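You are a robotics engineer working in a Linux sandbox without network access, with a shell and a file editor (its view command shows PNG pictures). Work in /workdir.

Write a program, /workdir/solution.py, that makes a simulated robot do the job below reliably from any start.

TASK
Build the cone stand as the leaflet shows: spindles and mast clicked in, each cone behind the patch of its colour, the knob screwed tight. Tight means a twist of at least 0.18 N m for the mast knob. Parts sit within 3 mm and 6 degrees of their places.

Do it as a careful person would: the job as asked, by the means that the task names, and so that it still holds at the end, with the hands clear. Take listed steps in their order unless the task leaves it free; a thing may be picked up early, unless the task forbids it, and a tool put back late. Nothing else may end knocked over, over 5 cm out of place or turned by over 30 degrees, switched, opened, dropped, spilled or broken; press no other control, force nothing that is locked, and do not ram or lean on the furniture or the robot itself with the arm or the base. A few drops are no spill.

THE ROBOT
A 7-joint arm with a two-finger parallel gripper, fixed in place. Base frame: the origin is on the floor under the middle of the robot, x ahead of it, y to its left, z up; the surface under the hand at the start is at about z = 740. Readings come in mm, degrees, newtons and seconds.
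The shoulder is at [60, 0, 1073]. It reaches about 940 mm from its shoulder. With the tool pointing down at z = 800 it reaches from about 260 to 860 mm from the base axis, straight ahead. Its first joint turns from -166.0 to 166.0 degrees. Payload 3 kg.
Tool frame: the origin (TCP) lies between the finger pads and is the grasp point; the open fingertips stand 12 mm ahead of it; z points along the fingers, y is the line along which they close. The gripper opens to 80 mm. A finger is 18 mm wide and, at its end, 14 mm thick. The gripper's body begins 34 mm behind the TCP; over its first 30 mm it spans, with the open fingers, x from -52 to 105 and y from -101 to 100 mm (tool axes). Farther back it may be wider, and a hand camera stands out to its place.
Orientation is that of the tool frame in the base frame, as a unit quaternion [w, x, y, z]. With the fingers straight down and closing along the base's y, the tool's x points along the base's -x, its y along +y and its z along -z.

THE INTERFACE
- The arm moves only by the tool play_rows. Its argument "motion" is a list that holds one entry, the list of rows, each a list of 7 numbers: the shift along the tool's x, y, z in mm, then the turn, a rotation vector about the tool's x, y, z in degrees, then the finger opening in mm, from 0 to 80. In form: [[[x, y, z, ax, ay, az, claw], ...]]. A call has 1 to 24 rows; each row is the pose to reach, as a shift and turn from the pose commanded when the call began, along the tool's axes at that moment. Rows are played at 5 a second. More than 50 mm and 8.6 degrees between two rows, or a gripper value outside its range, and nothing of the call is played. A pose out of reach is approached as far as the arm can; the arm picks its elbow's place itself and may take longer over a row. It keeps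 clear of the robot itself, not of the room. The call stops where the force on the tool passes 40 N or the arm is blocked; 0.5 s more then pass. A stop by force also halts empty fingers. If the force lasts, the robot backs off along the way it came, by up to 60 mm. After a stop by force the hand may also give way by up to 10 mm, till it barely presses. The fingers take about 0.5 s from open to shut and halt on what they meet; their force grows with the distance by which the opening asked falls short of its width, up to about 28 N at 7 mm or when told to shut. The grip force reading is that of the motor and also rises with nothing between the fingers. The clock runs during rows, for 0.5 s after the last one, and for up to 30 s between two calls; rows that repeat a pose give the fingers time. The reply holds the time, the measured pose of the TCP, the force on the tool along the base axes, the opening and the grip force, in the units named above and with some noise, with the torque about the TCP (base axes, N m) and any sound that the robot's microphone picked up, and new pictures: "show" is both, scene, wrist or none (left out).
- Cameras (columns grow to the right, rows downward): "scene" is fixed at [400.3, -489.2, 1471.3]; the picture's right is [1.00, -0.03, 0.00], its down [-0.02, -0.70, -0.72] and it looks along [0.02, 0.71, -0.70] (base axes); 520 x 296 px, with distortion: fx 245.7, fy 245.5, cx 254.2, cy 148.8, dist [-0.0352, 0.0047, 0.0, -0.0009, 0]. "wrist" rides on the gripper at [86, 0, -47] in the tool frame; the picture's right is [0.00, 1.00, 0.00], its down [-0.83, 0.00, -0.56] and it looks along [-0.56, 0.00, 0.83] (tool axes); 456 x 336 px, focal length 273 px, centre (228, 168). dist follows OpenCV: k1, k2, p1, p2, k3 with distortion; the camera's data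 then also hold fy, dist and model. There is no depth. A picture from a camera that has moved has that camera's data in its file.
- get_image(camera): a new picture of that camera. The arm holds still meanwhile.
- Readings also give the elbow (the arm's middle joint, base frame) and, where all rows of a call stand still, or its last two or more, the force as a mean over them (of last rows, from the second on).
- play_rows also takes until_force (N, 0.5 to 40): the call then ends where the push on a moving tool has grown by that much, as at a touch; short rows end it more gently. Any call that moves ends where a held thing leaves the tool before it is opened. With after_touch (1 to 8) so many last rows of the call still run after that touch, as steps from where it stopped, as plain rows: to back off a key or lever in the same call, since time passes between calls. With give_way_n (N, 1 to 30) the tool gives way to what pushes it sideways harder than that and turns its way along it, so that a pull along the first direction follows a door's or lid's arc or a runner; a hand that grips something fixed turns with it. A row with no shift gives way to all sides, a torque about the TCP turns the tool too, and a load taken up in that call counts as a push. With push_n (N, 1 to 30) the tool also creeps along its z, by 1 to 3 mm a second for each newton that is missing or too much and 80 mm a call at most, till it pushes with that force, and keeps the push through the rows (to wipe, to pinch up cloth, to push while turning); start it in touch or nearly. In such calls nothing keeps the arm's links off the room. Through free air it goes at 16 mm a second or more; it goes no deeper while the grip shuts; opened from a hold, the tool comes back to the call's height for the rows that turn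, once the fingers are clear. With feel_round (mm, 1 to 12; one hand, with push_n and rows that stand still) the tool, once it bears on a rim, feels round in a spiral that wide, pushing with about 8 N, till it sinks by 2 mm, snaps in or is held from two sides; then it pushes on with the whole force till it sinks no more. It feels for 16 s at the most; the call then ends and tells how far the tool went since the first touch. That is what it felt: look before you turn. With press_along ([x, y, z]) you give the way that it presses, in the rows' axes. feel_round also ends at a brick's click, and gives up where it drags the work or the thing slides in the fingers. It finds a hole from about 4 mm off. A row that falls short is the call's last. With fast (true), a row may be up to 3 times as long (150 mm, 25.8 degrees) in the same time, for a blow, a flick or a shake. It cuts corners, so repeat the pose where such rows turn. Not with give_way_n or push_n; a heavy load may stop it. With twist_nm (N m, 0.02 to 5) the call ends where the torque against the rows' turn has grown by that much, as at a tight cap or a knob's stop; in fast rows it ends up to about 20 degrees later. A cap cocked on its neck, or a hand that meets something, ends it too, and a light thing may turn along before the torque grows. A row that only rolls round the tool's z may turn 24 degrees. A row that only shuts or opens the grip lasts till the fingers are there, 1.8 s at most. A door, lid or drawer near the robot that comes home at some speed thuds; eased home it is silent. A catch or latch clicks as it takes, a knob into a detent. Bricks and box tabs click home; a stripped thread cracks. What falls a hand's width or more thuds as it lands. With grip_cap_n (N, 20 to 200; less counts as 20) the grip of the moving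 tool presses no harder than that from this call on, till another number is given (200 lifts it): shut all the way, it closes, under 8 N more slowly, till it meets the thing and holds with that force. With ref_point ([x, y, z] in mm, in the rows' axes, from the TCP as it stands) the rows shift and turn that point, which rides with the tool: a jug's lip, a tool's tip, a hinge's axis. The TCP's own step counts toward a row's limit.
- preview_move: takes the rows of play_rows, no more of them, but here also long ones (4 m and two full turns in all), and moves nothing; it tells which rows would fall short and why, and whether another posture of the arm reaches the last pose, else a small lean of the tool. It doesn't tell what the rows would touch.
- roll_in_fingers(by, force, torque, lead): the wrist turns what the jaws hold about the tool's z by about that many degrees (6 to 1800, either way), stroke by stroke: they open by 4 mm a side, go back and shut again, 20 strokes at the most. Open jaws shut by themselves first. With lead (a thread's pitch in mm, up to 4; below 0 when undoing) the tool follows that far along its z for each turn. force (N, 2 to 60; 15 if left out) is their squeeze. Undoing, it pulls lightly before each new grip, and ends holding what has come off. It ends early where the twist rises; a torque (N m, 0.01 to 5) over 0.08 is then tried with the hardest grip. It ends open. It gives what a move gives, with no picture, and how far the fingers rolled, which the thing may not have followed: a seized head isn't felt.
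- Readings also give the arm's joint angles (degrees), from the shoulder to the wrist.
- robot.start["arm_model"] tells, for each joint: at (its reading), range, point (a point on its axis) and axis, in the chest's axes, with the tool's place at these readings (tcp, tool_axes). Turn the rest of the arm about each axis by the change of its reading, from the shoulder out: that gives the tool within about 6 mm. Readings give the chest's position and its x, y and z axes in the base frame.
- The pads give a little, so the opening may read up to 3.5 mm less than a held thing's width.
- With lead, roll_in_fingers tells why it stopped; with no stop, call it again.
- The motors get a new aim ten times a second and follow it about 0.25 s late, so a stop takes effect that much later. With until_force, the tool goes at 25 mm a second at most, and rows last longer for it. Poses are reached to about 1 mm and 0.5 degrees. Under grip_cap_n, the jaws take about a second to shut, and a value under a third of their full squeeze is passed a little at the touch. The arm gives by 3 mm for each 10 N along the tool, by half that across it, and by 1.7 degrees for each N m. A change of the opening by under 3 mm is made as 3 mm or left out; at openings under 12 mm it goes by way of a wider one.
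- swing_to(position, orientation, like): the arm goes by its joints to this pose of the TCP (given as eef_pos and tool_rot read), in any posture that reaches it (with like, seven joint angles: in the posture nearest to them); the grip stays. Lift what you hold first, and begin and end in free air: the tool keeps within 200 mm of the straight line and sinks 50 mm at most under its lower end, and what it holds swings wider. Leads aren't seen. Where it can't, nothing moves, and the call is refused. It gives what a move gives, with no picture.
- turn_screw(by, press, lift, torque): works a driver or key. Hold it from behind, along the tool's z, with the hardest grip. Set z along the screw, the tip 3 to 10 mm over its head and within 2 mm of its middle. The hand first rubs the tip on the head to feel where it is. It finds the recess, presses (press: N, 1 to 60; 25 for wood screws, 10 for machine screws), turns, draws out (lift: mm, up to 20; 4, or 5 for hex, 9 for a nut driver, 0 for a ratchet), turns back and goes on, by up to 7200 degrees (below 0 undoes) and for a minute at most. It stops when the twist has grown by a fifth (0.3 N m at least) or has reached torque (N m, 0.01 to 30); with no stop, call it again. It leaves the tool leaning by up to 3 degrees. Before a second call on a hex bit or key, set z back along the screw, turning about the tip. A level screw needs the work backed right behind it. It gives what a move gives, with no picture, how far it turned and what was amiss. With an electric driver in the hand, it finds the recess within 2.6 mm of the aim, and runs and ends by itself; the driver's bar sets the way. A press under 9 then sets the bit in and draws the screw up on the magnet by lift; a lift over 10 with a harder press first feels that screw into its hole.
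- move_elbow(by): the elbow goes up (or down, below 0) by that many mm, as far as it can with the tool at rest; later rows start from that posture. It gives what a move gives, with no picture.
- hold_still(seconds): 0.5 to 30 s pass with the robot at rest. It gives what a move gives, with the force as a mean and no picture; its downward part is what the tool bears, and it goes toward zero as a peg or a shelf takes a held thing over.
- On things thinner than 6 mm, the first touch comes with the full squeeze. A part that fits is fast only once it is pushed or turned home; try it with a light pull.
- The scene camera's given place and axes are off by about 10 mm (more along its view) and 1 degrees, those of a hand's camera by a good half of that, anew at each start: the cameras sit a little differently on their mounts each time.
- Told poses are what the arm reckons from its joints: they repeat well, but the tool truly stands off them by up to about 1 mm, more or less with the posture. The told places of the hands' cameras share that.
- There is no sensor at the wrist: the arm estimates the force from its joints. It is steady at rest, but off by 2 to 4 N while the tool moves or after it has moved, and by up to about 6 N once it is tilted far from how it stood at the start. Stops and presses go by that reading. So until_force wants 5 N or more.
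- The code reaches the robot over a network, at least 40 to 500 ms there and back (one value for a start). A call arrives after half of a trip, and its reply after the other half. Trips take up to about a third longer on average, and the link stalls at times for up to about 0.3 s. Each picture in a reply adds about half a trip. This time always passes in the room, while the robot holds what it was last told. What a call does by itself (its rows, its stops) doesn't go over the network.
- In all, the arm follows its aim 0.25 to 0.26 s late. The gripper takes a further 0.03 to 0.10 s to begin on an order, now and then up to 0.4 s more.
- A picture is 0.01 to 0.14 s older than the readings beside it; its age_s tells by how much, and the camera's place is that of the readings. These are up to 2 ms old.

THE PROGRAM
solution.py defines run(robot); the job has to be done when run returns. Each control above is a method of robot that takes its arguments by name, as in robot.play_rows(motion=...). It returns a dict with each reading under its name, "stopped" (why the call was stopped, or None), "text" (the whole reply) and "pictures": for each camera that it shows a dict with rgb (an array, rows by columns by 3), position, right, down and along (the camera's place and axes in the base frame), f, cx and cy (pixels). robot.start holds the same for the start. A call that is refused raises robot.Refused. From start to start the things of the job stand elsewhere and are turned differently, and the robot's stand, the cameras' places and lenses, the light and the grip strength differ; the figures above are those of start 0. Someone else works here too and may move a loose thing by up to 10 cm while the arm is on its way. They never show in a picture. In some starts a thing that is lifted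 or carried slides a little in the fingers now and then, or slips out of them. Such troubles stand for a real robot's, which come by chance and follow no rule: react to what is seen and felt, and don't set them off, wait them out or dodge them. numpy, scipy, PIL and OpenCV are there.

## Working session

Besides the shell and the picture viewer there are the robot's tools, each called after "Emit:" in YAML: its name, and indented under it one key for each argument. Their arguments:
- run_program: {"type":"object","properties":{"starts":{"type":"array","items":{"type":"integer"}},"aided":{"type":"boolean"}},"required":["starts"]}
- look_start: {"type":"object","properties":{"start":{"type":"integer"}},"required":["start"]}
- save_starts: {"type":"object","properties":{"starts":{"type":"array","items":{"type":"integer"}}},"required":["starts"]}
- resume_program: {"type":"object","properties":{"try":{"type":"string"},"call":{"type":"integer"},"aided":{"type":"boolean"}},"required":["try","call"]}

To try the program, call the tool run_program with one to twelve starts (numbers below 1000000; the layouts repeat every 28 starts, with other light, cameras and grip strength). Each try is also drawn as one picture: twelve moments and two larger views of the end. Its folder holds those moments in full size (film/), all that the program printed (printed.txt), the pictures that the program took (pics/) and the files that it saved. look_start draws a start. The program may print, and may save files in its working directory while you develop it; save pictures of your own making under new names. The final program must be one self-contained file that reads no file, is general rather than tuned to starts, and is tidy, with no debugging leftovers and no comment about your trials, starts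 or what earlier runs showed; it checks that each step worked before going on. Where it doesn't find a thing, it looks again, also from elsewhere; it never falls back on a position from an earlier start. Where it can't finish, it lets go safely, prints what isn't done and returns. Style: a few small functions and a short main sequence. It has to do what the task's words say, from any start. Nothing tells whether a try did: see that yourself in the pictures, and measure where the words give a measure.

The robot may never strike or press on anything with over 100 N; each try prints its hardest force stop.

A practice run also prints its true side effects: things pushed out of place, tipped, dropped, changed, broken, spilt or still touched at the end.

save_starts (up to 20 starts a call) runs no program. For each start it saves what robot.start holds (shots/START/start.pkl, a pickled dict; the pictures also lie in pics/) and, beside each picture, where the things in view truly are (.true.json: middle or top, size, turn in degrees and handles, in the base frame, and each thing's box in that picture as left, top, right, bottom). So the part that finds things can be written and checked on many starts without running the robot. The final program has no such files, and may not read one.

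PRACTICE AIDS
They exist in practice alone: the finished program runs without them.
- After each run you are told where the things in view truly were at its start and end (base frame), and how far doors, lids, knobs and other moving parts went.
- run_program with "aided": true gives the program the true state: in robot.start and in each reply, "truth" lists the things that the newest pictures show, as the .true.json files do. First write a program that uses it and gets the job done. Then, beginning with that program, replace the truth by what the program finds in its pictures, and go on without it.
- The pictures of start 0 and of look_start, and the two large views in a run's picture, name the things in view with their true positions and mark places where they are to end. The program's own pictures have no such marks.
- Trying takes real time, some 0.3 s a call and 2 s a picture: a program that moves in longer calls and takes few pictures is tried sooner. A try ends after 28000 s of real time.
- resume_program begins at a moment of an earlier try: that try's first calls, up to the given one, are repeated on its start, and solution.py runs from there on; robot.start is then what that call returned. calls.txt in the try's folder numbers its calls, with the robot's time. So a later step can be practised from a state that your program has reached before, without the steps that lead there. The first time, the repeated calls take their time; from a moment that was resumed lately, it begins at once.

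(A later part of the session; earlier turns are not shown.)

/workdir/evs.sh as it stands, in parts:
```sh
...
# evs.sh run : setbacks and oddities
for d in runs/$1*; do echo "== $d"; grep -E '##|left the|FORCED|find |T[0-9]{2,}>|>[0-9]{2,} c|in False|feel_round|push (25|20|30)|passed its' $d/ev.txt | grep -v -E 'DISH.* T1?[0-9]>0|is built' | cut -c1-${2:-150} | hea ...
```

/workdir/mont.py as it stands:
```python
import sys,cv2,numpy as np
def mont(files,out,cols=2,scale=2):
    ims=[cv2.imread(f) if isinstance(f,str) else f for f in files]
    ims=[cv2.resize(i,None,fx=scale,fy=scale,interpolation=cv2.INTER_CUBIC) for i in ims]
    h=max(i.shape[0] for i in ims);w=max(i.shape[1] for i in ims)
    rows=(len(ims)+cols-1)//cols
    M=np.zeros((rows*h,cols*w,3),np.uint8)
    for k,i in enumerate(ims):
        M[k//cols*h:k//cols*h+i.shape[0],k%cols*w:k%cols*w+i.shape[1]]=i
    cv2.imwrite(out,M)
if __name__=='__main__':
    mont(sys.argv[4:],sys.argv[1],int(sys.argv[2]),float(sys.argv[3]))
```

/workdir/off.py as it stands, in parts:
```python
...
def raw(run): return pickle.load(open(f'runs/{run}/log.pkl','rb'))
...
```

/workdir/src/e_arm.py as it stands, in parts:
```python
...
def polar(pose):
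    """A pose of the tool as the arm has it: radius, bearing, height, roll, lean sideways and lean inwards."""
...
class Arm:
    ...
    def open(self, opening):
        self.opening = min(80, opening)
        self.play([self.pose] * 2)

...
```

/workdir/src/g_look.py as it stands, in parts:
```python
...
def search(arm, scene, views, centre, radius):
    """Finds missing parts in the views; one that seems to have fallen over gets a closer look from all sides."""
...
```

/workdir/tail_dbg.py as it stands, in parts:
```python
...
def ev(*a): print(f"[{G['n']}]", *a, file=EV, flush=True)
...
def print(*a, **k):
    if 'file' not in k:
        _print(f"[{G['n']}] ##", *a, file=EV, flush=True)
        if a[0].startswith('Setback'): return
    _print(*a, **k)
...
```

Emit:
run_program:
  starts: [0,3,4,5,6,10,11,12,13,15]
  aided: true

```text
start 0: the program crashed; ended at 2311 s after 1093 calls; force stops 0; side effects: creel knob on the floor; picture: runs/018_start0/film.png
truly, at the start (base frame, mm): cone stand base middle [694.0, 280.0, 760.0], turned -127.0 degrees; cone dish middle [314.0, 363.0, 752.0], turned -44.0 degrees; cone holder middle [427.0, 385.0, 765.0], turned -51.0 degrees; overlock cone middle [779.0, 80.0, 798.0], turned -144.0 degrees; cone dish middle [360.0, 251.0, 752.0], turned 133.0 degrees; cone holder middle [438.0, 489.0, 765.0], turned -173.0 degrees; overlock cone middle [729.0, 3.0, 798.0], turned 145.0 degrees; cone dish middle [346.0, 445.0, 752.0], turned 21.0 degrees; cone holder middle [389.0, 320.0, 765.0], turned 53.0 degrees; overlock cone middle [870.0, 31.0, 798.0], turned -37.0 degrees; cone dish middle [468.0, 336.0, 752.0], turned -147.0 degrees; cone holder middle [525.0, 395.0, 765.0], turned -44.0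 degrees; overlock cone middle [805.0, -61.0, 798.0], turned 65.0 degrees; thread guide bar middle [896.0, -58.0, 754.0], turned 53.0 degrees; spindle middle [489.0, 520.0, 788.0], turned -44.0 degrees; spindle middle [530.0, 481.0, 788.0], turned -44.0 degrees
truly, at the end (base frame, mm): cone stand base middle [694.0, 280.0, 760.0], turned -127.0 degrees; cone dish middle [622.0, 186.0, 774.0], turned -76.0 degrees; overlock cone middle [764.0, 374.0, 823.0], turned -66.0 degrees; cone dish middle [765.0, 374.0, 774.0], turned -100.0 degrees; overlock cone middle [723.0, 318.0, 823.0], turned 172.0 degrees; cone dish middle [723.0, 318.0, 774.0], turned -19.0 degrees; overlock cone middle [665.0, 240.0, 823.0], turned 89.0 degrees; cone dish middle [664.0, 242.0, 774.0], turned -158.0 degrees; overlock cone middle [623.0, 185.0, 823.0], turned 92.0 degrees; thread guide bar middle [693.0, 280.0, 925.0], turned 52.0 degrees; square mast middle [694.0, 280.0, 846.0], turned 53.0 degrees
GAVE UP [('knob', 0)]
Stopped: the arm does not get there. Not done: knob
Traceback (most recent call last):
  File "solution.py", line 1530, in work_off
    try: _work_off(arm, scene, step)
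         ~~~~~~~~~^^^^^^^^^^^^^^^^^^
  File "solution.py", line 1404, in work_off
    raise Trouble('too many setbacks')
<run_path>.Trouble: too many setbacks

During handling of the above exception, another exception occurred:

Traceback (most recent call last):
  File "solution.py", line 1417, in run
    work_off(arm, scene, step)
    ~~~~~~~~^^^^^^^^^^^^^^^^^^
  File "solution.py", line 1532, in work_off
    print('GAVE UP', [(k.name, x) for k, x in step]); G['dead'] |= {x for _, x in step}; scene.missing.clear(); free_hand(arm, scene)
                                                                                                                ~~~~~~~~~^^^^^^^^^^^^
  File "solution.py", line 1381, in free_hand
    let_go(arm)
    ~~~~~~^^^^^
  File "solution.py", line 1172, in let_go
    arm.rise(RISE)
    ~~~~~~~~^^^^^^
  File "solution.py", line 821, in rise
    self.go(within_reach(raised(self.pose, height)))
    ~~~~~~~^^^^^^^^^^^^^^^^^^^^^^^^^^^^^^^^^^^^^^^^^
  File "solution.py", line 1524, in go
    _go(self, target)
    ~~~^^^^^^^^^^^^^^
  File "solution.py", line 801, in go
    raise Trouble('the arm does not get there')
<run_path>.Trouble: the arm does not get there

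During handling of the above exception, another exception occurred:

Traceback (most recent call last):
  File "solution.py", line 1502, in run
    try: _run(robot)
         ~~~~^^^^^^^
  File "solution.py", line 1421, in run
    free_hand(arm, scene)
    ~~~~~~~~~^^^^^^^^^^^^
  File "solution.py", line 1381, in free_hand
    let_go(arm)
    ~~~~~~^^^^^
  File "solution.py", line 1172, in let_go
    arm.rise(RISE)
    ~~~~~~~~^^^^^^
  File "solution.py", line 821, in rise
    self.go(within_reach(raised(self.pose, height)))
    ~~~~~~~^^^^^^^^^^^^^^^^^^^^^^^^^^^^^^^^^^^^^^^^^
  File "solution.py", line 1524, in go
    _go(self, target)
    ~~~^^^^^^^^^^^^^^
  File "solution.py", line 801, in go
    raise Trouble('the arm does not get there')
<run_path>.Trouble: the arm does not get there

start 3: the program ran to its end; ended at 1610 s after 627 calls; force stops 0; side effects: none; picture: runs/018_start3/film.png
truly, at the start (base frame, mm): cone stand base middle [682.0, 329.0, 760.0], turned 67.0 degrees; cone dish middle [340.0, 461.0, 752.0], turned -31.0 degrees; cone holder middle [534.0, 447.0, 765.0], turned 46.0 degrees; overlock cone middle [844.0, 210.0, 798.0], turned 125.0 degrees; cone dish middle [462.0, 374.0, 752.0], turned 112.0 degrees; cone holder middle [424.0, 626.0, 765.0], turned -45.0 degrees; overlock cone middle [769.0, 109.0, 798.0], turned -44.0 degrees; cone dish middle [378.0, 528.0, 752.0], turned 146.0 degrees; cone holder middle [459.0, 591.0, 765.0], turned -53.0 degrees; overlock cone middle [904.0, 117.0, 798.0], turned -44.0 degrees; cone dish middle [479.0, 476.0, 752.0], turned -40.0 degrees; cone holder middle [562.0, 498.0, 765.0], turned 153.0 degrees; overlock cone middle [834.0, 46.0, 798.0], turned -44.0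 degrees; thread guide bar middle [919.0, 26.0, 754.0], turned 46.0 degrees; spindle middle [473.0, 671.0, 788.0], turned -40.0 degrees; spindle middle [516.0, 635.0, 788.0], turned -40.0 degrees
truly, at the end (base frame, mm): cone stand base middle [682.0, 329.0, 760.0], turned 67.0 degrees; cone dish middle [728.0, 437.0, 774.0], turned -69.0 degrees; overlock cone middle [636.0, 221.0, 823.0], turned 122.0 degrees; cone dish middle [701.0, 373.0, 774.0], turned 112.0 degrees; overlock cone middle [664.0, 284.0, 823.0], turned -31.0 degrees; cone dish middle [663.0, 285.0, 774.0], turned 128.0 degrees; overlock cone middle [701.0, 374.0, 823.0], turned -50.0 degrees; cone dish middle [636.0, 221.0, 774.0], turned -88.0 degrees; overlock cone middle [728.0, 438.0, 823.0], turned -11.0 degrees; thread guide bar middle [682.0, 329.0, 925.0], turned 67.0 degrees; square mast middle [682.0, 329.0, 846.0], turned -113.0 degrees; mast knob middle [682.0, 329.0, 942.0], turned -96.0 degrees; cone board middle [855.0, 89.0, 758.0], turned -44.0 degrees; spindle board middle [458.0, 521.0, 755.0], turned -40.0 degrees
The cone stand is built.

start 4: the program ran to its end; ended at 2239 s after 957 calls; force stops 0; side effects: none; picture: runs/018_start4/film.png
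truly, at the start (base frame, mm): cone stand base middle [661.0, 321.0, 760.0], turned 57.0 degrees; cone dish middle [339.0, 448.0, 752.0], turned -51.0 degrees; cone holder middle [379.0, 533.0, 765.0], turned 115.0 degrees; overlock cone middle [843.0, 176.0, 798.0], turned -38.0 degrees; cone dish middle [460.0, 313.0, 752.0], turned -7.0 degrees; cone holder middle [550.0, 350.0, 752.0], turned 47.0 degrees; overlock cone middle [782.0, 97.0, 798.0], turned -38.0 degrees; cone dish middle [446.0, 513.0, 752.0], turned 141.0 degrees; cone holder middle [567.0, 419.0, 765.0], turned 134.0 degrees; overlock cone middle [914.0, 120.0, 798.0], turned -38.0 degrees; cone dish middle [469.0, 603.0, 752.0], turned 118.0 degrees; cone holder middle [547.0, 535.0, 765.0], turned -180.0 degrees; overlock cone middle [852.0, 41.0, 798.0], turned -38.0 degrees; thread guide bar middle [939.0, 30.0, 754.0], turned 52.0 degrees; square mast middle [924.0, 205.0, 840.0], turned -38.0 degrees; mast knob middle [772.0, 12.0, 758.0], turned -38.0 degrees
truly, at the end (base frame, mm): cone stand base middle [661.0, 321.0, 760.0], turned 57.0 degrees; cone dish middle [687.0, 361.0, 774.0], turned -80.0 degrees; overlock cone middle [843.0, 176.0, 798.0], turned -38.0 degrees; cone dish middle [725.0, 420.0, 774.0], turned -58.0 degrees; cone holder middle [550.0, 350.0, 752.0], turned 47.0 degrees; overlock cone middle [635.0, 281.0, 823.0], turned -8.0 degrees; cone dish middle [446.0, 513.0, 752.0], turned 141.0 degrees; overlock cone middle [687.0, 361.0, 823.0], turned 138.0 degrees; cone dish middle [635.0, 281.0, 774.0], turned 105.0 degrees; overlock cone middle [725.0, 422.0, 823.0], turned -1.0 degrees; thread guide bar middle [939.0, 30.0, 754.0], turned 52.0 degrees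; square mast middle [887.0, 226.0, 840.0], turned -38.0 degrees; mast knob middle [772.0, 12.0, 758.0], turned -38.0 degrees; spindle board middle [488.0, 488.0, 755.0], turned -45.0 degrees; leaflet middle [736.0, 760.0, 873.0], turned -35.0 degrees
GAVE UP [('spindle', -118)]
GAVE UP [('mast', 0)]
Stopped: too many setbacks. Not done: spindle, mast, guide bar, knob

start 5: the program crashed; ended at 956 s after 528 calls; force stops 1, the hardest at 40 N; side effects: none; picture: runs/018_start5/film.png
truly, at the start (base frame, mm): cone stand base middle [712.0, 182.0, 760.0], turned 9.0 degrees; cone dish middle [303.0, 308.0, 751.0], turned -70.0 degrees; cone holder middle [527.0, 424.0, 765.0], turned -26.0 degrees; overlock cone middle [849.0, 66.0, 798.0], turned 155.0 degrees; cone dish middle [401.0, 235.0, 752.0], turned -152.0 degrees; cone holder middle [473.0, 446.0, 765.0], turned -51.0 degrees; overlock cone middle [776.0, -11.0, 798.0], turned 30.0 degrees; cone dish middle [352.0, 425.0, 752.0], turned -171.0 degrees; cone holder middle [483.0, 282.0, 765.0], turned 173.0 degrees; overlock cone middle [893.0, -5.0, 798.0], turned 96.0 degrees; cone dish middle [456.0, 337.0, 752.0], turned -51.0 degrees; cone holder middle [544.0, 359.0, 765.0], turned -51.0 degrees; overlock cone middle [852.0, -81.0, 798.0], turned -45.0 degrees; thread guide bar middle [937.0, -103.0, 754.0], turned 45.0 degrees; spindle middle [488.0, 530.0, 788.0], turned -51.0 degrees; spindle middle [523.0, 487.0, 788.0], turned -51.0 degrees
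truly, at the end (base frame, mm): cone stand base middle [712.0, 182.0, 760.0], turned 9.0 degrees; cone dish middle [595.0, 164.0, 768.0], turned 28.0 degrees; cone holder middle [527.0, 424.0, 765.0], turned -26.0 degrees; overlock cone middle [849.0, 66.0, 798.0], turned 155.0 degrees; cone dish middle [828.0, 200.0, 774.0], turned 167.0 degrees; cone holder middle [473.0, 446.0, 765.0], turned -50.0 degrees; overlock cone middle [776.0, -11.0, 798.0], turned 30.0 degrees; cone dish middle [760.0, 190.0, 774.0], turned 109.0 degrees; cone holder middle [483.0, 283.0, 765.0], turned 173.0 degrees; overlock cone middle [893.0, -5.0, 798.0], turned 96.0 degrees; cone dish middle [664.0, 175.0, 774.0], turned -85.0 degrees; cone holder middle [545.0, 359.0, 765.0], turned -50.0 degrees; overlock cone middle [852.0, -81.0, 798.0], turned -45.0 degrees; thread guide bar middle [937.0, -103.0, 754.0], turned 45.0 degrees; spindle middle [664.0, 175.0, 794.0], turned -84.0 degrees; spindle middle [595.0, 165.0, 794.0], turned -79.0 degrees
GAVE UP [('dish', -118)]
Stopped: the arm does not get there. Not done: dish, holder, holder, holder, holder, cone, cone, cone, cone, mast, guide bar, knob
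Traceback (most recent call last):
  File "solution.py", line 1530, in work_off
    try: _work_off(arm, scene, step)
         ~~~~~~~~~^^^^^^^^^^^^^^^^^^
  File "solution.py", line 1404, in work_off
    raise Trouble('too many setbacks')
<run_path>.Trouble: too many setbacks

During handling of the above exception, another exception occurred:

Traceback (most recent call last):
  File "solution.py", line 1417, in run
    work_off(arm, scene, step)
    ~~~~~~~~^^^^^^^^^^^^^^^^^^
  File "solution.py", line 1532, in work_off
    print('GAVE UP', [(k.name, x) for k, x in step]); G['dead'] |= {x for _, x in step}; scene.missing.clear(); free_hand(arm, scene)
                                                                                                                ~~~~~~~~~^^^^^^^^^^^^
  File "solution.py", line 1381, in free_hand
    let_go(arm)
    ~~~~~~^^^^^
  File "solution.py", line 1172, in let_go
    arm.rise(RISE)
    ~~~~~~~~^^^^^^
  File "solution.py", line 821, in rise
    self.go(within_reach(raised(self.pose, height)))
    ~~~~~~~^^^^^^^^^^^^^^^^^^^^^^^^^^^^^^^^^^^^^^^^^
  File "solution.py", line 1524, in go
    _go(self, target)
    ~~~^^^^^^^^^^^^^^
  File "solution.py", line 801, in go
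    raise Trouble('the arm does not get there')
<run_path>.Trouble: the arm does not get there

During handling of the above exception, another exception occurred:

Traceback (most recent call last):
  File "solution.py", line 1502, in run
    try: _run(robot)
         ~~~~^^^^^^^
  File "solution.py", line 1421, in run
    free_hand(arm, scene)
    ~~~~~~~~~^^^^^^^^^^^^
  File "solution.py", line 1381, in free_hand
    let_go(arm)
    ~~~~~~^^^^^
  File "solution.py", line 1172, in let_go
    arm.rise(RISE)
    ~~~~~~~~^^^^^^
  File "solution.py", line 821, in rise
    self.go(within_reach(raised(self.pose, height)))
    ~~~~~~~^^^^^^^^^^^^^^^^^^^^^^^^^^^^^^^^^^^^^^^^^
  File "solution.py", line 1524, in go
    _go(self, target)
    ~~~^^^^^^^^^^^^^^
  File "solution.py", line 801, in go
    raise Trouble('the arm does not get there')
<run_path>.Trouble: the arm does not get there

start 6: the program ran to its end; ended at 2055 s after 856 calls; force stops 0; side effects: none; picture: runs/018_start6/film.png
truly, at the start (base frame, mm): cone stand base middle [604.0, 392.0, 760.0], turned -32.0 degrees; cone dish middle [226.0, 555.0, 752.0], turned 165.0 degrees; cone holder middle [270.0, 622.0, 765.0], turned 94.0 degrees; overlock cone middle [788.0, 265.0, 798.0], turned -45.0 degrees; cone dish middle [349.0, 435.0, 752.0], turned -129.0 degrees; cone holder middle [469.0, 637.0, 765.0], turned 14.0 degrees; overlock cone middle [718.0, 194.0, 798.0], turned -45.0 degrees; cone dish middle [337.0, 565.0, 752.0], turned 32.0 degrees; cone holder middle [358.0, 691.0, 765.0], turned 42.0 degrees; overlock cone middle [852.0, 202.0, 798.0], turned -45.0 degrees; cone dish middle [422.0, 513.0, 752.0], turned 120.0 degrees; cone holder middle [492.0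, 576.0, 765.0], turned -45.0 degrees; overlock cone middle [794.0, 128.0, 798.0], turned -2.0 degrees; thread guide bar middle [866.0, 110.0, 754.0], turned 45.0 degrees; spindle middle [418.0, 740.0, 788.0], turned -45.0 degrees; spindle middle [458.0, 701.0, 788.0], turned -45.0 degrees
truly, at the end (base frame, mm): cone stand base middle [604.0, 392.0, 760.0], turned -32.0 degrees; cone dish middle [505.0, 455.0, 774.0], turned -180.0 degrees; overlock cone middle [789.0, 266.0, 798.0], turned -44.0 degrees; cone dish middle [644.0, 366.0, 774.0], turned -150.0 degrees; overlock cone middle [564.0, 418.0, 823.0], turned -59.0 degrees; cone dish middle [564.0, 417.0, 774.0], turned 8.0 degrees; cone holder middle [535.0, 524.0, 752.0], turned -22.0 degrees; overlock cone middle [646.0, 366.0, 823.0], turned -78.0 degrees; cone dish middle [704.0, 328.0, 774.0], turned 38.0 degrees; overlock cone middle [704.0, 328.0, 823.0], turned 23.0 degrees; thread guide bar middle [604.0, 392.0, 925.0], turned 147.0 degrees; spindle middle [505.0, 455.0, 794.0], turned -48.0 degrees; square mast middle [604.0, 392.0, 846.0], turned -32.0 degrees; mast knob middle [781.0, 213.0, 761.0], turned 74.0 degrees; cone board middle [803.0, 173.0, 758.0], turned -45.0 degrees
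GAVE UP [('holder', -118)]
GAVE UP [('knob', 0)]
Stopped: too many setbacks. Not done: holder, knob

start 10: the program ran to its end; ended at 3646 s after 1373 calls; force stops 0; side effects: none; picture: runs/018_start10/film.png
truly, at the start (base frame, mm): cone stand base middle [688.0, 163.0, 760.0], turned 47.0 degrees; cone dish middle [224.0, 354.0, 752.0], turned 13.0 degrees; cone holder middle [354.0, 501.0, 765.0], turned 160.0 degrees; overlock cone middle [773.0, 62.0, 798.0], turned -40.0 degrees; cone dish middle [387.0, 235.0, 752.0], turned -10.0 degrees; cone holder middle [414.0, 463.0, 765.0], turned 93.0 degrees; overlock cone middle [708.0, -14.0, 798.0], turned -40.0 degrees; cone dish middle [318.0, 413.0, 752.0], turned 22.0 degrees; cone holder middle [351.0, 324.0, 765.0], turned 33.0 degrees; overlock cone middle [841.0, 4.0, 798.0], turned -40.0 degrees; cone dish middle [462.0, 296.0, 752.0], turned -71.0 degrees; cone holder middle [403.0, 347.0, 765.0], turned -16.0 degrees; overlock cone middle [777.0, -72.0, 798.0], turned -40.0 degrees; thread guide bar middle [863.0, -86.0, 754.0], turned 50.0 degrees; spindle middle [412.0, 525.0, 788.0], turned -43.0 degrees; spindle middle [453.0, 487.0, 788.0], turned -43.0 degrees
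truly, at the end (base frame, mm): cone stand base middle [688.0, 163.0, 760.0], turned 47.0 degrees; cone dish middle [768.0, 250.0, 774.0], turned -40.0 degrees; overlock cone middle [773.0, 62.0, 798.0], turned -40.0 degrees; cone dish middle [655.0, 127.0, 774.0], turned -59.0 degrees; overlock cone middle [656.0, 127.0, 823.0], turned -67.0 degrees; cone dish middle [318.0, 413.0, 752.0], turned 22.0 degrees; cone holder middle [351.0, 324.0, 765.0], turned 33.0 degrees; overlock cone middle [720.0, 198.0, 823.0], turned -54.0 degrees; cone dish middle [720.0, 198.0, 774.0], turned -136.0 degrees; overlock cone middle [768.0, 249.0, 823.0], turned 21.0 degrees; thread guide bar middle [863.0, -86.0, 754.0], turned 50.0 degrees; spindle middle [612.0, 439.0, 744.0], turned -111.0 degrees; square mast middle [779.0, 131.0, 840.0], turned -42.0 degrees; mast knob middle [695.0, -99.0, 758.0], turned -40.0 degrees
GAVE UP [('spindle', -118)]
GAVE UP [('mast', 0)]
Stopped: too many setbacks. Not done: spindle, mast, guide bar, knob

start 11: the program ran to its end; ended at 2264 s after 913 calls; force stops 0; side effects: none; picture: runs/018_start11/film.png
truly, at the start (base frame, mm): cone stand base middle [706.0, 316.0, 760.0], turned 60.0 degrees; cone dish middle [270.0, 460.0, 752.0], turned -175.0 degrees; cone holder middle [411.0, 601.0, 765.0], turned -23.0 degrees; overlock cone middle [804.0, 164.0, 798.0], turned -42.0 degrees; cone dish middle [396.0, 308.0, 751.0], turned 125.0 degrees; cone holder middle [352.0, 545.0, 765.0], turned -30.0 degrees; overlock cone middle [738.0, 90.0, 798.0], turned -42.0 degrees; cone dish middle [472.0, 365.0, 750.0], turned -55.0 degrees; cone holder middle [484.0, 498.0, 765.0], turned -50.0 degrees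; overlock cone middle [871.0, 105.0, 798.0], turned -42.0 degrees; cone dish middle [414.0, 458.0, 752.0], turned 180.0 degrees; cone holder middle [499.0, 430.0, 765.0], turned -22.0 degrees; overlock cone middle [805.0, 30.0, 798.0], turned -42.0 degrees; thread guide bar middle [891.0, 14.0, 754.0], turned 48.0 degrees; spindle middle [463.0, 626.0, 788.0], turned -50.0 degrees; spindle middle [498.0, 582.0, 788.0], turned -50.0 degrees
truly, at the end (base frame, mm): cone stand base middle [706.0, 316.0, 760.0], turned 60.0 degrees; cone dish middle [731.0, 358.0, 774.0], turned 159.0 degrees; overlock cone middle [647.0, 214.0, 823.0], turned -27.0 degrees; cone dish middle [766.0, 418.0, 774.0], turned -168.0 degrees; overlock cone middle [682.0, 275.0, 823.0], turned -71.0 degrees; cone dish middle [646.0, 214.0, 774.0], turned -66.0 degrees; overlock cone middle [730.0, 359.0, 823.0], turned -80.0 degrees; cone dish middle [682.0, 275.0, 774.0], turned 129.0 degrees; overlock cone middle [767.0, 418.0, 823.0], turned -77.0 degrees; thread guide bar middle [706.0, 316.0, 925.0], turned 59.0 degrees; square mast middle [706.0, 316.0, 846.0], turned -120.0 degrees; mast knob middle [706.0, 316.0, 942.0], turned -26.0 degrees; cone board middle [823.0, 73.0, 758.0], turned -42.0 degrees; spindle board middle [419.0, 481.0, 755.0], turned -50.0 degrees
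The cone stand is built.

start 12: the program crashed; ended at 784 s after 404 calls; force stops 0; side effects: none; picture: runs/018_start12/film.png
truly, at the start (base frame, mm): cone stand base middle [573.0, 139.0, 760.0], turned 90.0 degrees; cone dish middle [255.0, 329.0, 752.0], turned -53.0 degrees; cone holder middle [403.0, 260.0, 765.0], turned 22.0 degrees; overlock cone middle [775.0, 42.0, 798.0], turned -47.0 degrees; cone dish middle [324.0, 276.0, 752.0], turned -51.0 degrees; cone holder middle [398.0, 425.0, 765.0], turned 51.0 degrees; overlock cone middle [701.0, -26.0, 798.0], turned -47.0 degrees; cone dish middle [317.0, 424.0, 752.0], turned -155.0 degrees; cone holder middle [442.0, 378.0, 765.0], turned 122.0 degrees; overlock cone middle [836.0, -24.0, 798.0], turned -47.0 degrees; cone dish middle [393.0, 331.0, 752.0], turned -51.0 degrees; cone holder middle [481.0, 353.0, 765.0], turned -51.0 degrees; overlock cone middle [762.0, -92.0, 798.0], turned -47.0 degrees; thread guide bar middle [846.0, -116.0, 754.0], turned 43.0 degrees; spindle middle [425.0, 524.0, 788.0], turned -51.0 degrees; spindle middle [460.0, 481.0, 788.0], turned -51.0 degrees
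truly, at the end (base frame, mm): cone stand base middle [573.0, 139.0, 760.0], turned 90.0 degrees; cone dish middle [255.0, 329.0, 752.0], turned -53.0 degrees; cone holder middle [403.0, 260.0, 765.0], turned 22.0 degrees; overlock cone middle [775.0, 42.0, 798.0], turned -47.0 degrees; cone dish middle [324.0, 276.0, 752.0], turned -51.0 degrees; cone holder middle [398.0, 425.0, 765.0], turned 51.0 degrees; overlock cone middle [701.0, -26.0, 798.0], turned -47.0 degrees; cone dish middle [317.0, 424.0, 752.0], turned -155.0 degrees; cone holder middle [442.0, 378.0, 765.0], turned 122.0 degrees; overlock cone middle [836.0, -24.0, 798.0], turned -47.0 degrees; cone dish middle [393.0, 331.0, 752.0], turned -51.0 degrees; cone holder middle [481.0, 353.0, 765.0], turned -51.0 degrees; overlock cone middle [762.0, -92.0, 798.0], turned -47.0 degrees; thread guide bar middle [846.0, -116.0, 754.0], turned 43.0 degrees; spindle middle [572.0, 257.0, 794.0], turned -76.0 degrees; spindle middle [594.0, 191.0, 758.0], turned -148.0 degrees
topped: the arm does not get there. Not done: spindle, spindle, dish, dish, dish, dish, holder, holder, holder, holder, cone, cone, cone, cone, mast, guide bar, knob
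Traceback (most recent call last):
  File "solution.py", line 1530, in work_off
    try: _work_off(arm, scene, step)
         ~~~~~~~~~^^^^^^^^^^^^^^^^^^
  File "solution.py", line 1404, in work_off
    raise Trouble('too many setbacks')
<run_path>.Trouble: too many setbacks

During handling of the above exception, another exception occurred:

Traceback (most recent call last):
  File "solution.py", line 1417, in run
    work_off(arm, scene, step)
    ~~~~~~~~^^^^^^^^^^^^^^^^^^
  File "solution.py", line 1532, in work_off
    print('GAVE UP', [(k.name, x) for k, x in step]); G['dead'] |= {x for _, x in step}; scene.missing.clear(); free_hand(arm, scene)
                                                                                                                ~~~~~~~~~^^^^^^^^^^^^
  File "solution.py", line 1381, in free_hand
    let_go(arm)
    ~~~~~~^^^^^
  File "solution.py", line 1172, in let_go
    arm.rise(RISE)
    ~~~~~~~~^^^^^^
  File "solution.py", line 821, in rise
    self.go(within_reach(raised(self.pose, height)))
    ~~~~~~~^^^^^^^^^^^^^^^^^^^^^^^^^^^^^^^^^^^^^^^^^
  File "solution.py", line 1524, in go
    _go(self, target)
    ~~~^^^^^^^^^^^^^^
  File "solution.py", line 801, in go
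    raise Trouble('the arm does not get there')
<run_path>.Trouble: the arm does not get there

During handling of the above exception, another exception occurred:

Traceback (most recent call last):
  File "solution.py", line 1502, in run
    try: _run(robot)
         ~~~~^^^^^^^
  File "solution.py", line 1421, in run
    free_hand(arm, scene)
    ~~~~~~~~~^^^^^^^^^^^^
  File "solution.py", line 1381, in free_hand
    let_go(arm)
    ~~~~~~^^^^^
  File "solution.py", line 1172, in let_go
    arm.rise(RISE)
    ~~~~~~~~^^^^^^
  File "solution.py", line 821, in rise
    self.go(within_reach(raised(self.pose, height)))
    ~~~~~~~^^^^^^^^^^^^^^^^^^^^^^^^^^^^^^^^^^^^^^^^^
  File "solution.py", line 1524, in go
    _go(self, target)
    ~~~^^^^^^^^^^^^^^
  File "solution.py", line 801, in go
    raise Trouble('the arm does not get there')
<run_path>.Trouble: the arm does not get there

start 13: the program ran to its end; ended at 1799 s after 737 calls; force stops 0; side effects: none; picture: runs/018_start13/film.png
truly, at the start (base frame, mm): cone stand base middle [667.0, 243.0, 760.0], turned -39.0 degrees; cone dish middle [246.0, 325.0, 752.0], turned -75.0 degrees; cone holder middle [355.0, 485.0, 765.0], turned -41.0 degrees; overlock cone middle [788.0, 53.0, 798.0], turned -45.0 degrees; cone dish middle [357.0, 199.0, 752.0], turned 77.0 degrees; cone holder middle [387.0, 458.0, 765.0], turned -40.0 degrees; overlock cone middle [718.0, -18.0, 798.0], turned -45.0 degrees; cone dish middle [320.0, 384.0, 752.0], turned -85.0 degrees; cone holder middle [440.0, 412.0, 765.0], turned -41.0 degrees; overlock cone middle [837.0, -14.0, 798.0], turned 71.0 degrees; cone dish middle [411.0, 347.0, 752.0], turned 11.0 degrees; cone holder middle [508.0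, 388.0, 765.0], turned -67.0 degrees; overlock cone middle [781.0, -81.0, 798.0], turned -45.0 degrees; thread guide bar middle [866.0, -103.0, 754.0], turned 45.0 degrees; spindle middle [398.0, 534.0, 788.0], turned -41.0 degrees; spindle middle [440.0, 498.0, 788.0], turned -41.0 degrees
truly, at the end (base frame, mm): cone stand base middle [667.0, 243.0, 760.0], turned -39.0 degrees; cone dish middle [704.0, 212.0, 774.0], turned -104.0 degrees; overlock cone middle [788.0, 53.0, 798.0], turned -45.0 degrees; cone dish middle [575.0, 317.0, 774.0], turned 105.0 degrees; overlock cone middle [630.0, 272.0, 823.0], turned 15.0 degrees; cone dish middle [758.0, 168.0, 774.0], turned -8.0 degrees; overlock cone middle [704.0, 212.0, 823.0], turned 103.0 degrees; cone dish middle [630.0, 273.0, 774.0], turned -1.0 degrees; cone holder middle [629.0, 416.0, 752.0], turned 158.0 degrees; overlock cone middle [758.0, 167.0, 823.0], turned -15.0 degrees; thread guide bar middle [866.0, -103.0, 754.0], turned 45.0 degrees; spindle middle [576.0, 317.0, 794.0], turned -44.0 degrees; square mast middle [823.0, 205.0, 746.0], turned -143.0 degrees; mast knob middle [682.0, -108.0, 758.0], turned 36.0 degrees; cone board middle [803.0, -39.0, 758.0], turned -45.0 degrees
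GAVE UP [('holder', -118)]
GAVE UP [('mast', 0)]
Stopped: too many setbacks. Not done: holder, mast, guide bar, knob

start 15: the program crashed; ended at 1926 s after 880 calls; force stops 0; side effects: none; picture: runs/018_start15/film.png
truly, at the start (base frame, mm): cone stand base middle [655.0, 90.0, 760.0], turned -137.0 degrees; cone dish middle [274.0, 317.0, 752.0], turned -126.0 degrees; cone holder middle [360.0, 427.0, 765.0], turned -141.0 degrees; overlock cone middle [816.0, 8.0, 798.0], turned -41.0 degrees; cone dish middle [322.0, 225.0, 752.0], turned -108.0 degrees; cone holder middle [410.0, 445.0, 765.0], turned -153.0 degrees; overlock cone middle [750.0, -67.0, 798.0], turned -41.0 degrees; cone dish middle [370.0, 356.0, 752.0], turned 109.0 degrees; cone holder middle [463.0, 375.0, 765.0], turned -107.0 degrees; overlock cone middle [883.0, -51.0, 798.0], turned -41.0 degrees; cone dish middle [463.0, 269.0, 752.0], turned -10.0 degrees; cone holder middle [519.0, 312.0, 765.0], turned -52.0 degrees; overlock cone middle [818.0, -126.0, 798.0], turned -41.0 degrees; thread guide bar middle [904.0, -142.0, 754.0], turned 49.0 degrees; spindle middle [468.0, 485.0, 788.0], turned -52.0 degrees; spindle middle [503.0, 441.0, 788.0], turned -52.0 degrees
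truly, at the end (base frame, mm): cone stand base middle [655.0, 90.0, 760.0], turned -137.0 degrees; cone dish middle [690.0, 123.0, 774.0], turned -171.0 degrees; overlock cone middle [742.0, 171.0, 823.0], turned -26.0 degrees; cone dish middle [741.0, 170.0, 774.0], turned -138.0 degrees; cone holder middle [410.0, 445.0, 765.0], turned -153.0 degrees; overlock cone middle [799.0, 86.0, 767.0], turned -101.0 degrees; cone dish middle [620.0, 57.0, 774.0], turned 67.0 degrees; cone holder middle [690.0, 123.0, 790.0], turned -146.0 degrees; overlock cone middle [622.0, 58.0, 823.0], turned -39.0 degrees; cone dish middle [463.0, 269.0, 752.0], turned -10.0 degrees; overlock cone middle [818.0, -126.0, 798.0], turned -41.0 degrees; thread guide bar middle [904.0, -142.0, 754.0], turned 49.0 degrees; spindle middle [668.0, 111.0, 758.0], turned -159.0 degrees; spindle middle [690.0, 123.0, 794.0], turned -84.0 degrees; square mast middle [897.0, 33.0, 840.0], turned -41.0 degrees; mast knob middle [736.0, -152.0, 758.0], turned -41.0 degrees
GAVE UP [('spindle', 118)]
GAVE UP [('cone', -48)]
Stopped: the arm does not get there. Not done: spindle, cone, mast, guide bar, knob
Traceback (most recent call last):
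  File "solution.py", line 1530, in work_off
    try: _work_off(arm, scene, step)
         ~~~~~~~~~^^^^^^^^^^^^^^^^^^
  File "solution.py", line 1404, in work_off
    raise Trouble('too many setbacks')
<run_path>.Trouble: too many setbacks

During handling of the above exception, another exception occurred:

Traceback (most recent call last):
  File "solution.py", line 1417, in run
    work_off(arm, scene, step)
    ~~~~~~~~^^^^^^^^^^^^^^^^^^
  File "solution.py", line 1532, in work_off
    print('GAVE UP', [(k.name, x) for k, x in step]); G['dead'] |= {x for _, x in step}; scene.missing.clear(); free_hand(arm, scene)
                                                                                                                ~~~~~~~~~^^^^^^^^^^^^
  File "solution.py", line 1381, in free_hand
    let_go(arm)
    ~~~~~~^^^^^
  File "solution.py", line 1172, in let_go
    arm.rise(RISE)
    ~~~~~~~~^^^^^^
  File "solution.py", line 821, in rise
    self.go(within_reach(raised(self.pose, height)))
    ~~~~~~~^^^^^^^^^^^^^^^^^^^^^^^^^^^^^^^^^^^^^^^^^
  File "solution.py", line 1524, in go
    _go(self, target)
    ~~~^^^^^^^^^^^^^^
  File "solution.py", line 801, in go
    raise Trouble('the arm does not get there')
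<run_path>.Trouble: the arm does not get there

During handling of the above exception, another exception occurred:

Traceback (most recent call last):
  File "solution.py", line 1502, in run
    try: _run(robot)
         ~~~~^^^^^^^
  File "solution.py", line 1421, in run
    free_hand(arm, scene)
    ~~~~~~~~~^^^^^^^^^^^^
  File "solution.py", line 1381, in free_hand
    let_go(arm)
    ~~~~~~^^^^^
  File "solution.py", line 1172, in let_go
    arm.rise(RISE)
    ~~~~~~~~^^^^^^
  File "solution.py", line 821, in rise
    self.go(within_reach(raised(self.pose, height)))
    ~~~~~~~^^^^^^^^^^^^^^^^^^^^^^^^^^^^^^^^^^^^^^^^^
  File "solution.py", line 1524, in go
    _go(self, target)
    ~~~^^^^^^^^^^^^^^
  File "solution.py", line 801, in go
    raise Trouble('the arm does not get there')
<run_path>.Trouble: the arm does not get there
```

```bash
cd /workdir; for s in 0 5 12 15; do echo "== $s"; grep -n -m1 -B7 'does not get there' runs/018_start$s/ev.txt | cut -c1-170; done; python3 - <<'E'
from off import *
for s in (0,5,12,15):
    L=raw(f'018_start{s}'); d=L[-1]; print(s,d['n'],d['joints'],polar(d['tool']))
E
```

```text
== 0
223-[921]   find knob #210 [] MISSING [([496.0, -435.0, 10.0], 180)]
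224-[921] ## Setback: no knob can be brought to its place.
225-[934]   find knob #214 [] MISSING [([496.0, -435.0, 10.0], 180)]
226-[969]   find knob #226 [] MISSING [([496.0, -435.0, 10.0], 180)]
227-[1006]   find knob #238 [] MISSING [([496.0, -435.0, 10.0], 180)]
228-[1006] ## Setback: no knob can be brought to its place.
229-[1017]   find knob #242 [] MISSING [([496.0, -435.0, 10.0], 180)]
230:[1033] ## Setback: the arm does not get there.
== 5
93-[319]   find dish #62 [] MISSING [([595.0, 164.0, 768.0], 180), ([828.0, 200.0, 774.0], 0), ([760.0, 190.0, 774.0], 0), ([664.0, 175.0, 774.0], 0)]
94-[355]   find dish #74 [] MISSING [([595.0, 164.0, 768.0], 180), ([828.0, 200.0, 774.0], 0), ([760.0, 190.0, 774.0], 0), ([664.0, 175.0, 774.0], 0)]
95-[389]   find dish #86 [] MISSING [([595.0, 164.0, 768.0], 180), ([828.0, 200.0, 774.0], 0), ([760.0, 190.0, 774.0], 0), ([664.0, 175.0, 774.0], 0)]
96-[389] ## Setback: no dish can be brought to its place.
97-[401]   confirm base #90 q0.54 [-0.1 -0.8 -0. ] [ 0.  0. -0.] true[-0.   0.4  0.8] T0
98-[401]   find dish #90 [] MISSING [([595.0, 164.0, 768.0], 180), ([828.0, 200.0, 774.0], 0), ([760.0, 190.0, 774.0], 0), ([664.0, 175.0, 774.0], 0)]
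99-[435]   find dish #102 [] MISSING [([595.0, 164.0, 768.0], 180), ([828.0, 200.0, 774.0], 0), ([760.0, 190.0, 774.0], 0), ([664.0, 175.0, 774.0], 0)]
100:[457] ## Setback: the arm does not get there.
== 12
46-[225]   confirm base #61 q0.87 [-0.  -0.1 -0. ] [ 0.  0. -0.] true[-0.9  1.2 -0.9] T0
47-[225]   find spindle #61 [] MISSING [([572.0, 257.0, 794.0], 0), ([594.0, 191.0, 758.0], 90)]
48-[258]   find spindle #73 [] MISSING [([572.0, 257.0, 794.0], 0), ([594.0, 191.0, 758.0], 90)]
49-[294]   find spindle #85 [] MISSING [([572.0, 257.0, 794.0], 0), ([594.0, 191.0, 758.0], 90)]
50-[294] ## Setback: no spindle can be brought to its place.
51-[306]   confirm base #89 q0.77 [-1.   0.2 -0. ] [0. 0. 0.] true[ 0.1  1.  -0.9] T0
52-[306]   find spindle #89 [] MISSING [([572.0, 257.0, 794.0], 0), ([594.0, 191.0, 758.0], 90)]
53:[325] ## Setback: the arm does not get there.
== 15
147-[717]   confirm base #186 q0.72 [-0.3  0.3  0. ] [ 0.  0. -0.] true[ 0.2  0.  -1.1] T0
148-[717]   find cone #186 [] MISSING [([742.0, 171.0, 823.0], 0), ([799.0, 86.0, 767.0], 87), ([622.0, 58.0, 823.0], 0), ([818.0, -126.0, 798.0], 0)]
149-[751]   find cone #198 [] MISSING [([742.0, 171.0, 823.0], 0), ([799.0, 86.0, 767.0], 87), ([622.0, 58.0, 823.0], 0), ([818.0, -126.0, 798.0], 0)]
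150-[785]   find cone #210 [] MISSING [([742.0, 171.0, 823.0], 0), ([799.0, 86.0, 767.0], 87), ([622.0, 58.0, 823.0], 0), ([818.0, -126.0, 798.0], 0)]
151-[785] ## Setback: no cone can be brought to its place.
152-[797]   confirm base #214 q0.74 [0.2 0.3 0. ] [ 0.   0.  -0.1] true[ 0.  -0.2 -1.1] T0
153-[797]   find cone #214 [] MISSING [([742.0, 171.0, 823.0], 0), ([799.0, 86.0, 767.0], 87), ([622.0, 58.0, 823.0], 0), ([818.0, -126.0, 798.0], 0)]
154:[817] ## Setback: the arm does not get there.
0 1026 [153.8, -42.2, -117.5, 94.6, -54.1, 43.7, -150.0] [ 745.65   23.88 1049.9   179.98    0.01  -27.31]
5 450 [163.8, -58.4, -100.1, 92.8, -74.3, 57.1, -143.9] [ 745.21   40.54 1049.8   180.28    0.04  -27.12]
12 318 [162.7, -45.9, -112.8, 94.0, -59.5, 46.9, -147.7] [ 745.53   35.05 1049.6   179.91   -0.1   -27.15]
15 810 [156.1, -45.8, -112.7, 94.2, -59.6, 46.9, -147.6] [ 744.66   28.65 1050.2   179.94   -0.26  -27.15]
```

```bash
cd /workdir && grep -c move_elbow runs/018*/calls.txt | tr '\n' ' '; for s in 10 4; do grep -o 'q3=[-0-9.]*' runs/018_start$s/ev.txt | tr '\n' ' ' | sed 's/q3=//g'; echo; grep move_elbow runs/018_start$s/calls.txt | head -5 | tr '\n' ' '; done; grep -h ' end ' runs/018*/ev.txt | tr '\n' ' '; cat > evq.sh <<'E'
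#!/bin/bash
# evq.sh run_start [width]: compact story of the drops
python3 - "$@" <<'P'
import sys,re
w=int(sys.argv[2]) if len(sys.argv)>2 else 130; last=None; seen={}; out=[]; on=False
for l in open(f'runs/{sys.argv[1]}/ev.txt'):
    l=re.sub(r' +',' ',l.strip()); l=re.sub(r'MISSING.*','MISSING',l); l=l.replace('Setback: ','').replace('stopped in row','row')
    l=re.sub(r' s\d+/\d+| q3=\S+| t=\S+','',l)
    if re.search(r'##|left the|FORCED|find |close |T[0-9]{2,}>|>[0-9]{2,} c|in False|peck|feel_round|push (20|30)|passed its|blocked',l) and not re.search(r'DISH.* T1?[0-9]>0|is built',l):
        key=re.sub(r'[-\d.#]+','',l)
        if 'MISSING' in l or 'can be brought' in l or 'does not get' in l:
            seen[key]=seen.get(key,0)+1
            if seen[key]>2: continue
        print(l[:w])
P
E
chmod +x evq.sh; for s in 0 3 11 5 12; do echo "== $s"; ./evq.sh 018_start$s; done
```

```text
runs/018_start0/calls.txt:4 runs/018_start10/calls.txt:22 runs/018_start11/calls.txt:3 runs/018_start12/calls.txt:1 runs/018_start13/calls.txt:2 runs/018_start15/calls.txt:5 runs/018_start3/calls.txt:1 runs/018_start4/calls.txt:2 runs/018_start5/calls.txt:0 runs/018_start6/calls.txt:0 -38.2 14.5 10.3 -11.4 -12.4 31.1 163.4 153.3 150.7 140.4 155.7 157.4 154.2 161.3 154.9 154.9 
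317 939.9 s move_elbow 341 994.0 s move_elbow 363 1044.9 s move_elbow 377 1074.6 s move_elbow 405 1139.8 s move_elbow -34.0 14.4 -14.5 -11.0 16.1 35.3 12.3 16.7 16.6 7.6 15.7 15.6 9.4 26.2 10.8 -27.2 
591 1282.5 s move_elbow 723 1629.4 s move_elbow [1094] end 2310.9 141 [1374] end 3645.9 3230 [914] end 2264.0 245 [405] end 783.6 367 [738] end 1798.4 292 [881] end 1925.7 578 [628] end 1609.8 93 [958] end 2239.4 1006 [529] end 956.0 70 [857] end 2055.3 329 == 0
[202] FORCED DROP [352.7 364.8 869.6]
[203] ## the dish is not where it was.
[214] find dish #43 ['[315.1 363.4 753.9] T0 true[-0.1 -0.4 -1.9] T0']
[287] FORCED DROP [678.3 342.4 879.8]
[288] ## the holder is not where it was.
[301] find holder #57 ['[647.6 356.4 759. ] T0 true[ 0.4 -0.4 -2. ] T0']
[346] ## the holder is not where it was.
[357] find holder #68 ['[576.8 361. 758.9] T0 true[ 0.2 -0. -1.9] T0']
[409] row 19: the held thing left the tool; the command [728.4, 3.2, 869.3] F [1.0, 1.5, -0.9] gap 0.0
[409] ## the cone is not where it was.
[421] find cone #79 ['[727.5 3.4 799.6] T0 true[ 0.5 -0.4 -1.6] T0']
[450] FORCED DROP [842.5 71. 936.3]
[451] ## the cone is not where it was.
[464] find cone #87 ['[786.7 12.4 771.8] T95 true[ 0.3 -0.4 -2.8] T95']
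[474] close cone #91 q0.59 [786.8 12.2 771.6] T95
[495] CONE at[786.8 12.2 771.6] T95>0 c14.0 lean20/75 r698/18>651/122 d15
[534] FORCED DROP [843.3 155.2 996. ]
[535] ## the mast is not where it was.
[546] find mast #103 ['[877.9 116.8 841.6] T0 true[ 0.1 0.2 -1.6] T0']
[609] FORCED DROP [761.2 153.6 975. ]
[610] ## the guide bar is not where it was.
[622] find guide bar #117 ['[772.2 116.3 755.5] T0 true[ 0.8 -0.3 -1.5] T0']
[629] row 4: the held thing left the tool; the commande [772.5, 116.3, 888.3] F [1.6, 1.1, 0.7] gap 0.0
[629] ## the guide bar is not where it was.
[640] find guide bar #122 ['[770.3 118.7 755.4] T0 true[ 0.7 0.3 -1.4] T0']
[671] FORCED DROP [735.4 -31.7 980. ]
[672] ## the knob is not where it was.
[684] find knob #130 [] MISSING
[721] find knob #142 [] MISSING
[756] ## no knob can be brought to its place.
[838] ## no knob can be brought to its place.
[1033] ## the arm does not get there.
[1046] ## the arm does not get there.
[1078] ## GAVE UP [('knob', 0)]
[1086] ## Stopped: the arm does not get there. Not done: knob
== 3
[216] FORCED DROP [587.1 335.3 869.8]
[217] ## the dish is not where it was.
[231] find dish #46 ['[562.3 374.9 745.1] T0 true[-0.3 -0.9 -1.1] T0']
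[426] FORCED DROP [ 827. 267.1 1035.6]
[427] ## the mast is not where it was.
[438] find mast #78 ['[928.8 298. 752.3] T94 ']
[451] close mast #82 q0.80 [928.9 297.7 751.7] T94
[451] MAST at[928.9 297.7 751.7] T94>90 c27.6 lean16/20 r838/2>558/7 d3
[482] MAST at[511.7 446.1 757.9] T90>0 c12.3 lean15/75 r697/6>700/-52 d0
[511] peck (0, 1) -1.0
[522] ## the guide bar is not where it was.
[535] find guide bar #98 ['[854.5 40.9 754.9] T0 true[-0.5 -0.9 -0.9] T0']
[547] FORCED DROP [828.2 110.6 976.3]
[548] ## the guide bar is not where it was.
[559] find guide bar #103 ['[843.7 81.9 754.9] T0 true[-0.7 -0.9 -0.9] T0']
[590] FORCED DROP [745.5 87.3 978.7]
[591] ## the knob is not where it was.
[604] find knob #111 ['[748.5 46.8 758.6] T0 ']
== 11
[92] FORCED DROP [504.7 599.2 921.5]
[93] ## the spindle is not where it was.
[104] find spindle #29 ['[462.4 625.1 785.8] T0 true[ 0.6 -0.1 2.2] T0']
[139] FORCED DROP [675.6 297.1 881.5]
[140] ## the spindle is not where it was.
[153] find spindle #37 ['[725.2 569.7 744.7] T90 ']
[163] close spindle #41 q0.52 [724.6 571.7 744.7] T90
[163] find spindle #41 [] MISSING
[197] find spindle #53 [] MISSING
[258] peck (0, 1) 13.2
[261] peck (0, -1) -1.2
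[269] ## no spindle can be brought to its place.
[280] find spindle #72 ['[688.2 290.1 758.7] T90 true[ -6.2 -15.1 35.3] T0']
[290] close spindle #76 q0.82 [688.2 290.2 758.7] T90
[290] SPINDLE at[688.2 290.2 758.7] T90>0 c13.2 lean55/35 r675/127>613/-5 d0
[470] FORCED DROP [636.6 259.9 881.1]
[471] ## the holder is not where it was.
[482] find holder #106 ['[375.9 274.5 753.3] T96 true[-0.9 0.5 -1.3] T95']
[492] close holder #110 q0.82 [374.9 274.8 753.2] T96
[492] HOLDER at[374.9 274.8 753.2] T96>0 c13.4 lean26/70 r421/69>621/-51 d45
[542] FORCED DROP [793.3 320.3 955.3]
[543] ## the cone is not where it was.
[555] find cone #123 ['[798.6 283.5 790.9] T0 true[ 0.4 -0.5 -0.9] T0']
[650] FORCED DROP [828.4 238.8 996.4]
[651] ## the mast is not where it was.
[663] find mast #140 [] MISSING
[698] find mast #152 ['[794.5 268.9 766.5] T100 ']
[707] close mast #156 q0.83 [778.6 281.8 770.7] T80
[707] MAST at[778.6 281.8 770.7] T80>90 c23.7 lean5/5 r776/120>626/91 d9
[735] MAST at[457. 483. 764.5] T90>0 c12.3 lean10/80 r628/85>719/-56 d0
[747] row 10: the held thing left the tool; the command thud [409.7, 521.6, 1036.4] F [1.3, -2.6, 1.4] gap 0.0
[747] ## the mast is not where it was.
[758] find mast #169 ['[466.9 493.5 755. ] T90 ']
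[768] close mast #173 q0.85 [467.5 493. 754.5] T90
[768] MAST at[467.5 493. 754.5] T90>0 c12.6 lean5/85 r642/85>715/-57 d0
[823] find guide bar #183 ['[807.5 10.4 754.9] T0 true[ 0.5 -0.4 -0.9] T0']
[834] row 4: the held thing left the tool; the commande [807.6, 10.7, 881.3] F [0.6, -3.1, 1.5] gap 0.0
[834] ## the guide bar is not where it was.
[846] find guide bar #188 ['[807.2 11.5 754.9] T0 true[ 0.8 -0.5 -0.9] T0']
[879] FORCED DROP [729.6 50.1 978.5]
[880] ## the knob is not where it was.
[891] find knob #196 ['[724.5 5.5 758.5] T0 ']
== 5
[105] peck (0, 1) 16.1
[111] peck (0, -1) 16.3
[117] peck (1, 0) 1.4
[247] FORCED DROP [594.5 166.1 866.3]
[261] ## the dish is not where it was.
[274] find dish #51 ['[503.6 242. 743.9] T0 ']
[282] row 2: the force on the tool passed its limit at [503.3, 242.2, 753.3] F [-2.3, 0.2, 2.1] gap 67.7
[294] push 8 {'feel_round': 3} [ -1.8 -0.2 -40.1] F after [-2.0, 1.5, 2.2] clicked False
[306] ## the dish is not where it was.
[319] find dish #62 [] MISSING
[355] find dish #74 [] MISSING
[389] ## no dish can be brought to its place.
[457] ## the arm does not get there.
[465] ## the arm does not get there.
[513] ## GAVE UP [('dish', -118)]
[521] ## Stopped: the arm does not get there. Not done: dish, holder, holder, holder, holder, cone, cone, cone, cone, mast, guide 
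== 12
[116] FORCED DROP [576.6 157.9 920.7]
[117] ## the spindle is not where it was.
[128] find spindle #32 [] MISSING
[165] find spindle #44 [] MISSING
[213] FORCED DROP [573.9 198. 923.6]
[214] ## the spindle is not where it was.
[294] ## no spindle can be brought to its place.
[325] ## the arm does not get there.
[333] ## the arm does not get there.
[389] ## GAVE UP [('spindle', -48), ('spindle', -118)]
[397] ## Stopped: the arm does not get there. Not done: spindle, spindle, dish, dish, dish, dish, holder, holder, holder, holder, 
```

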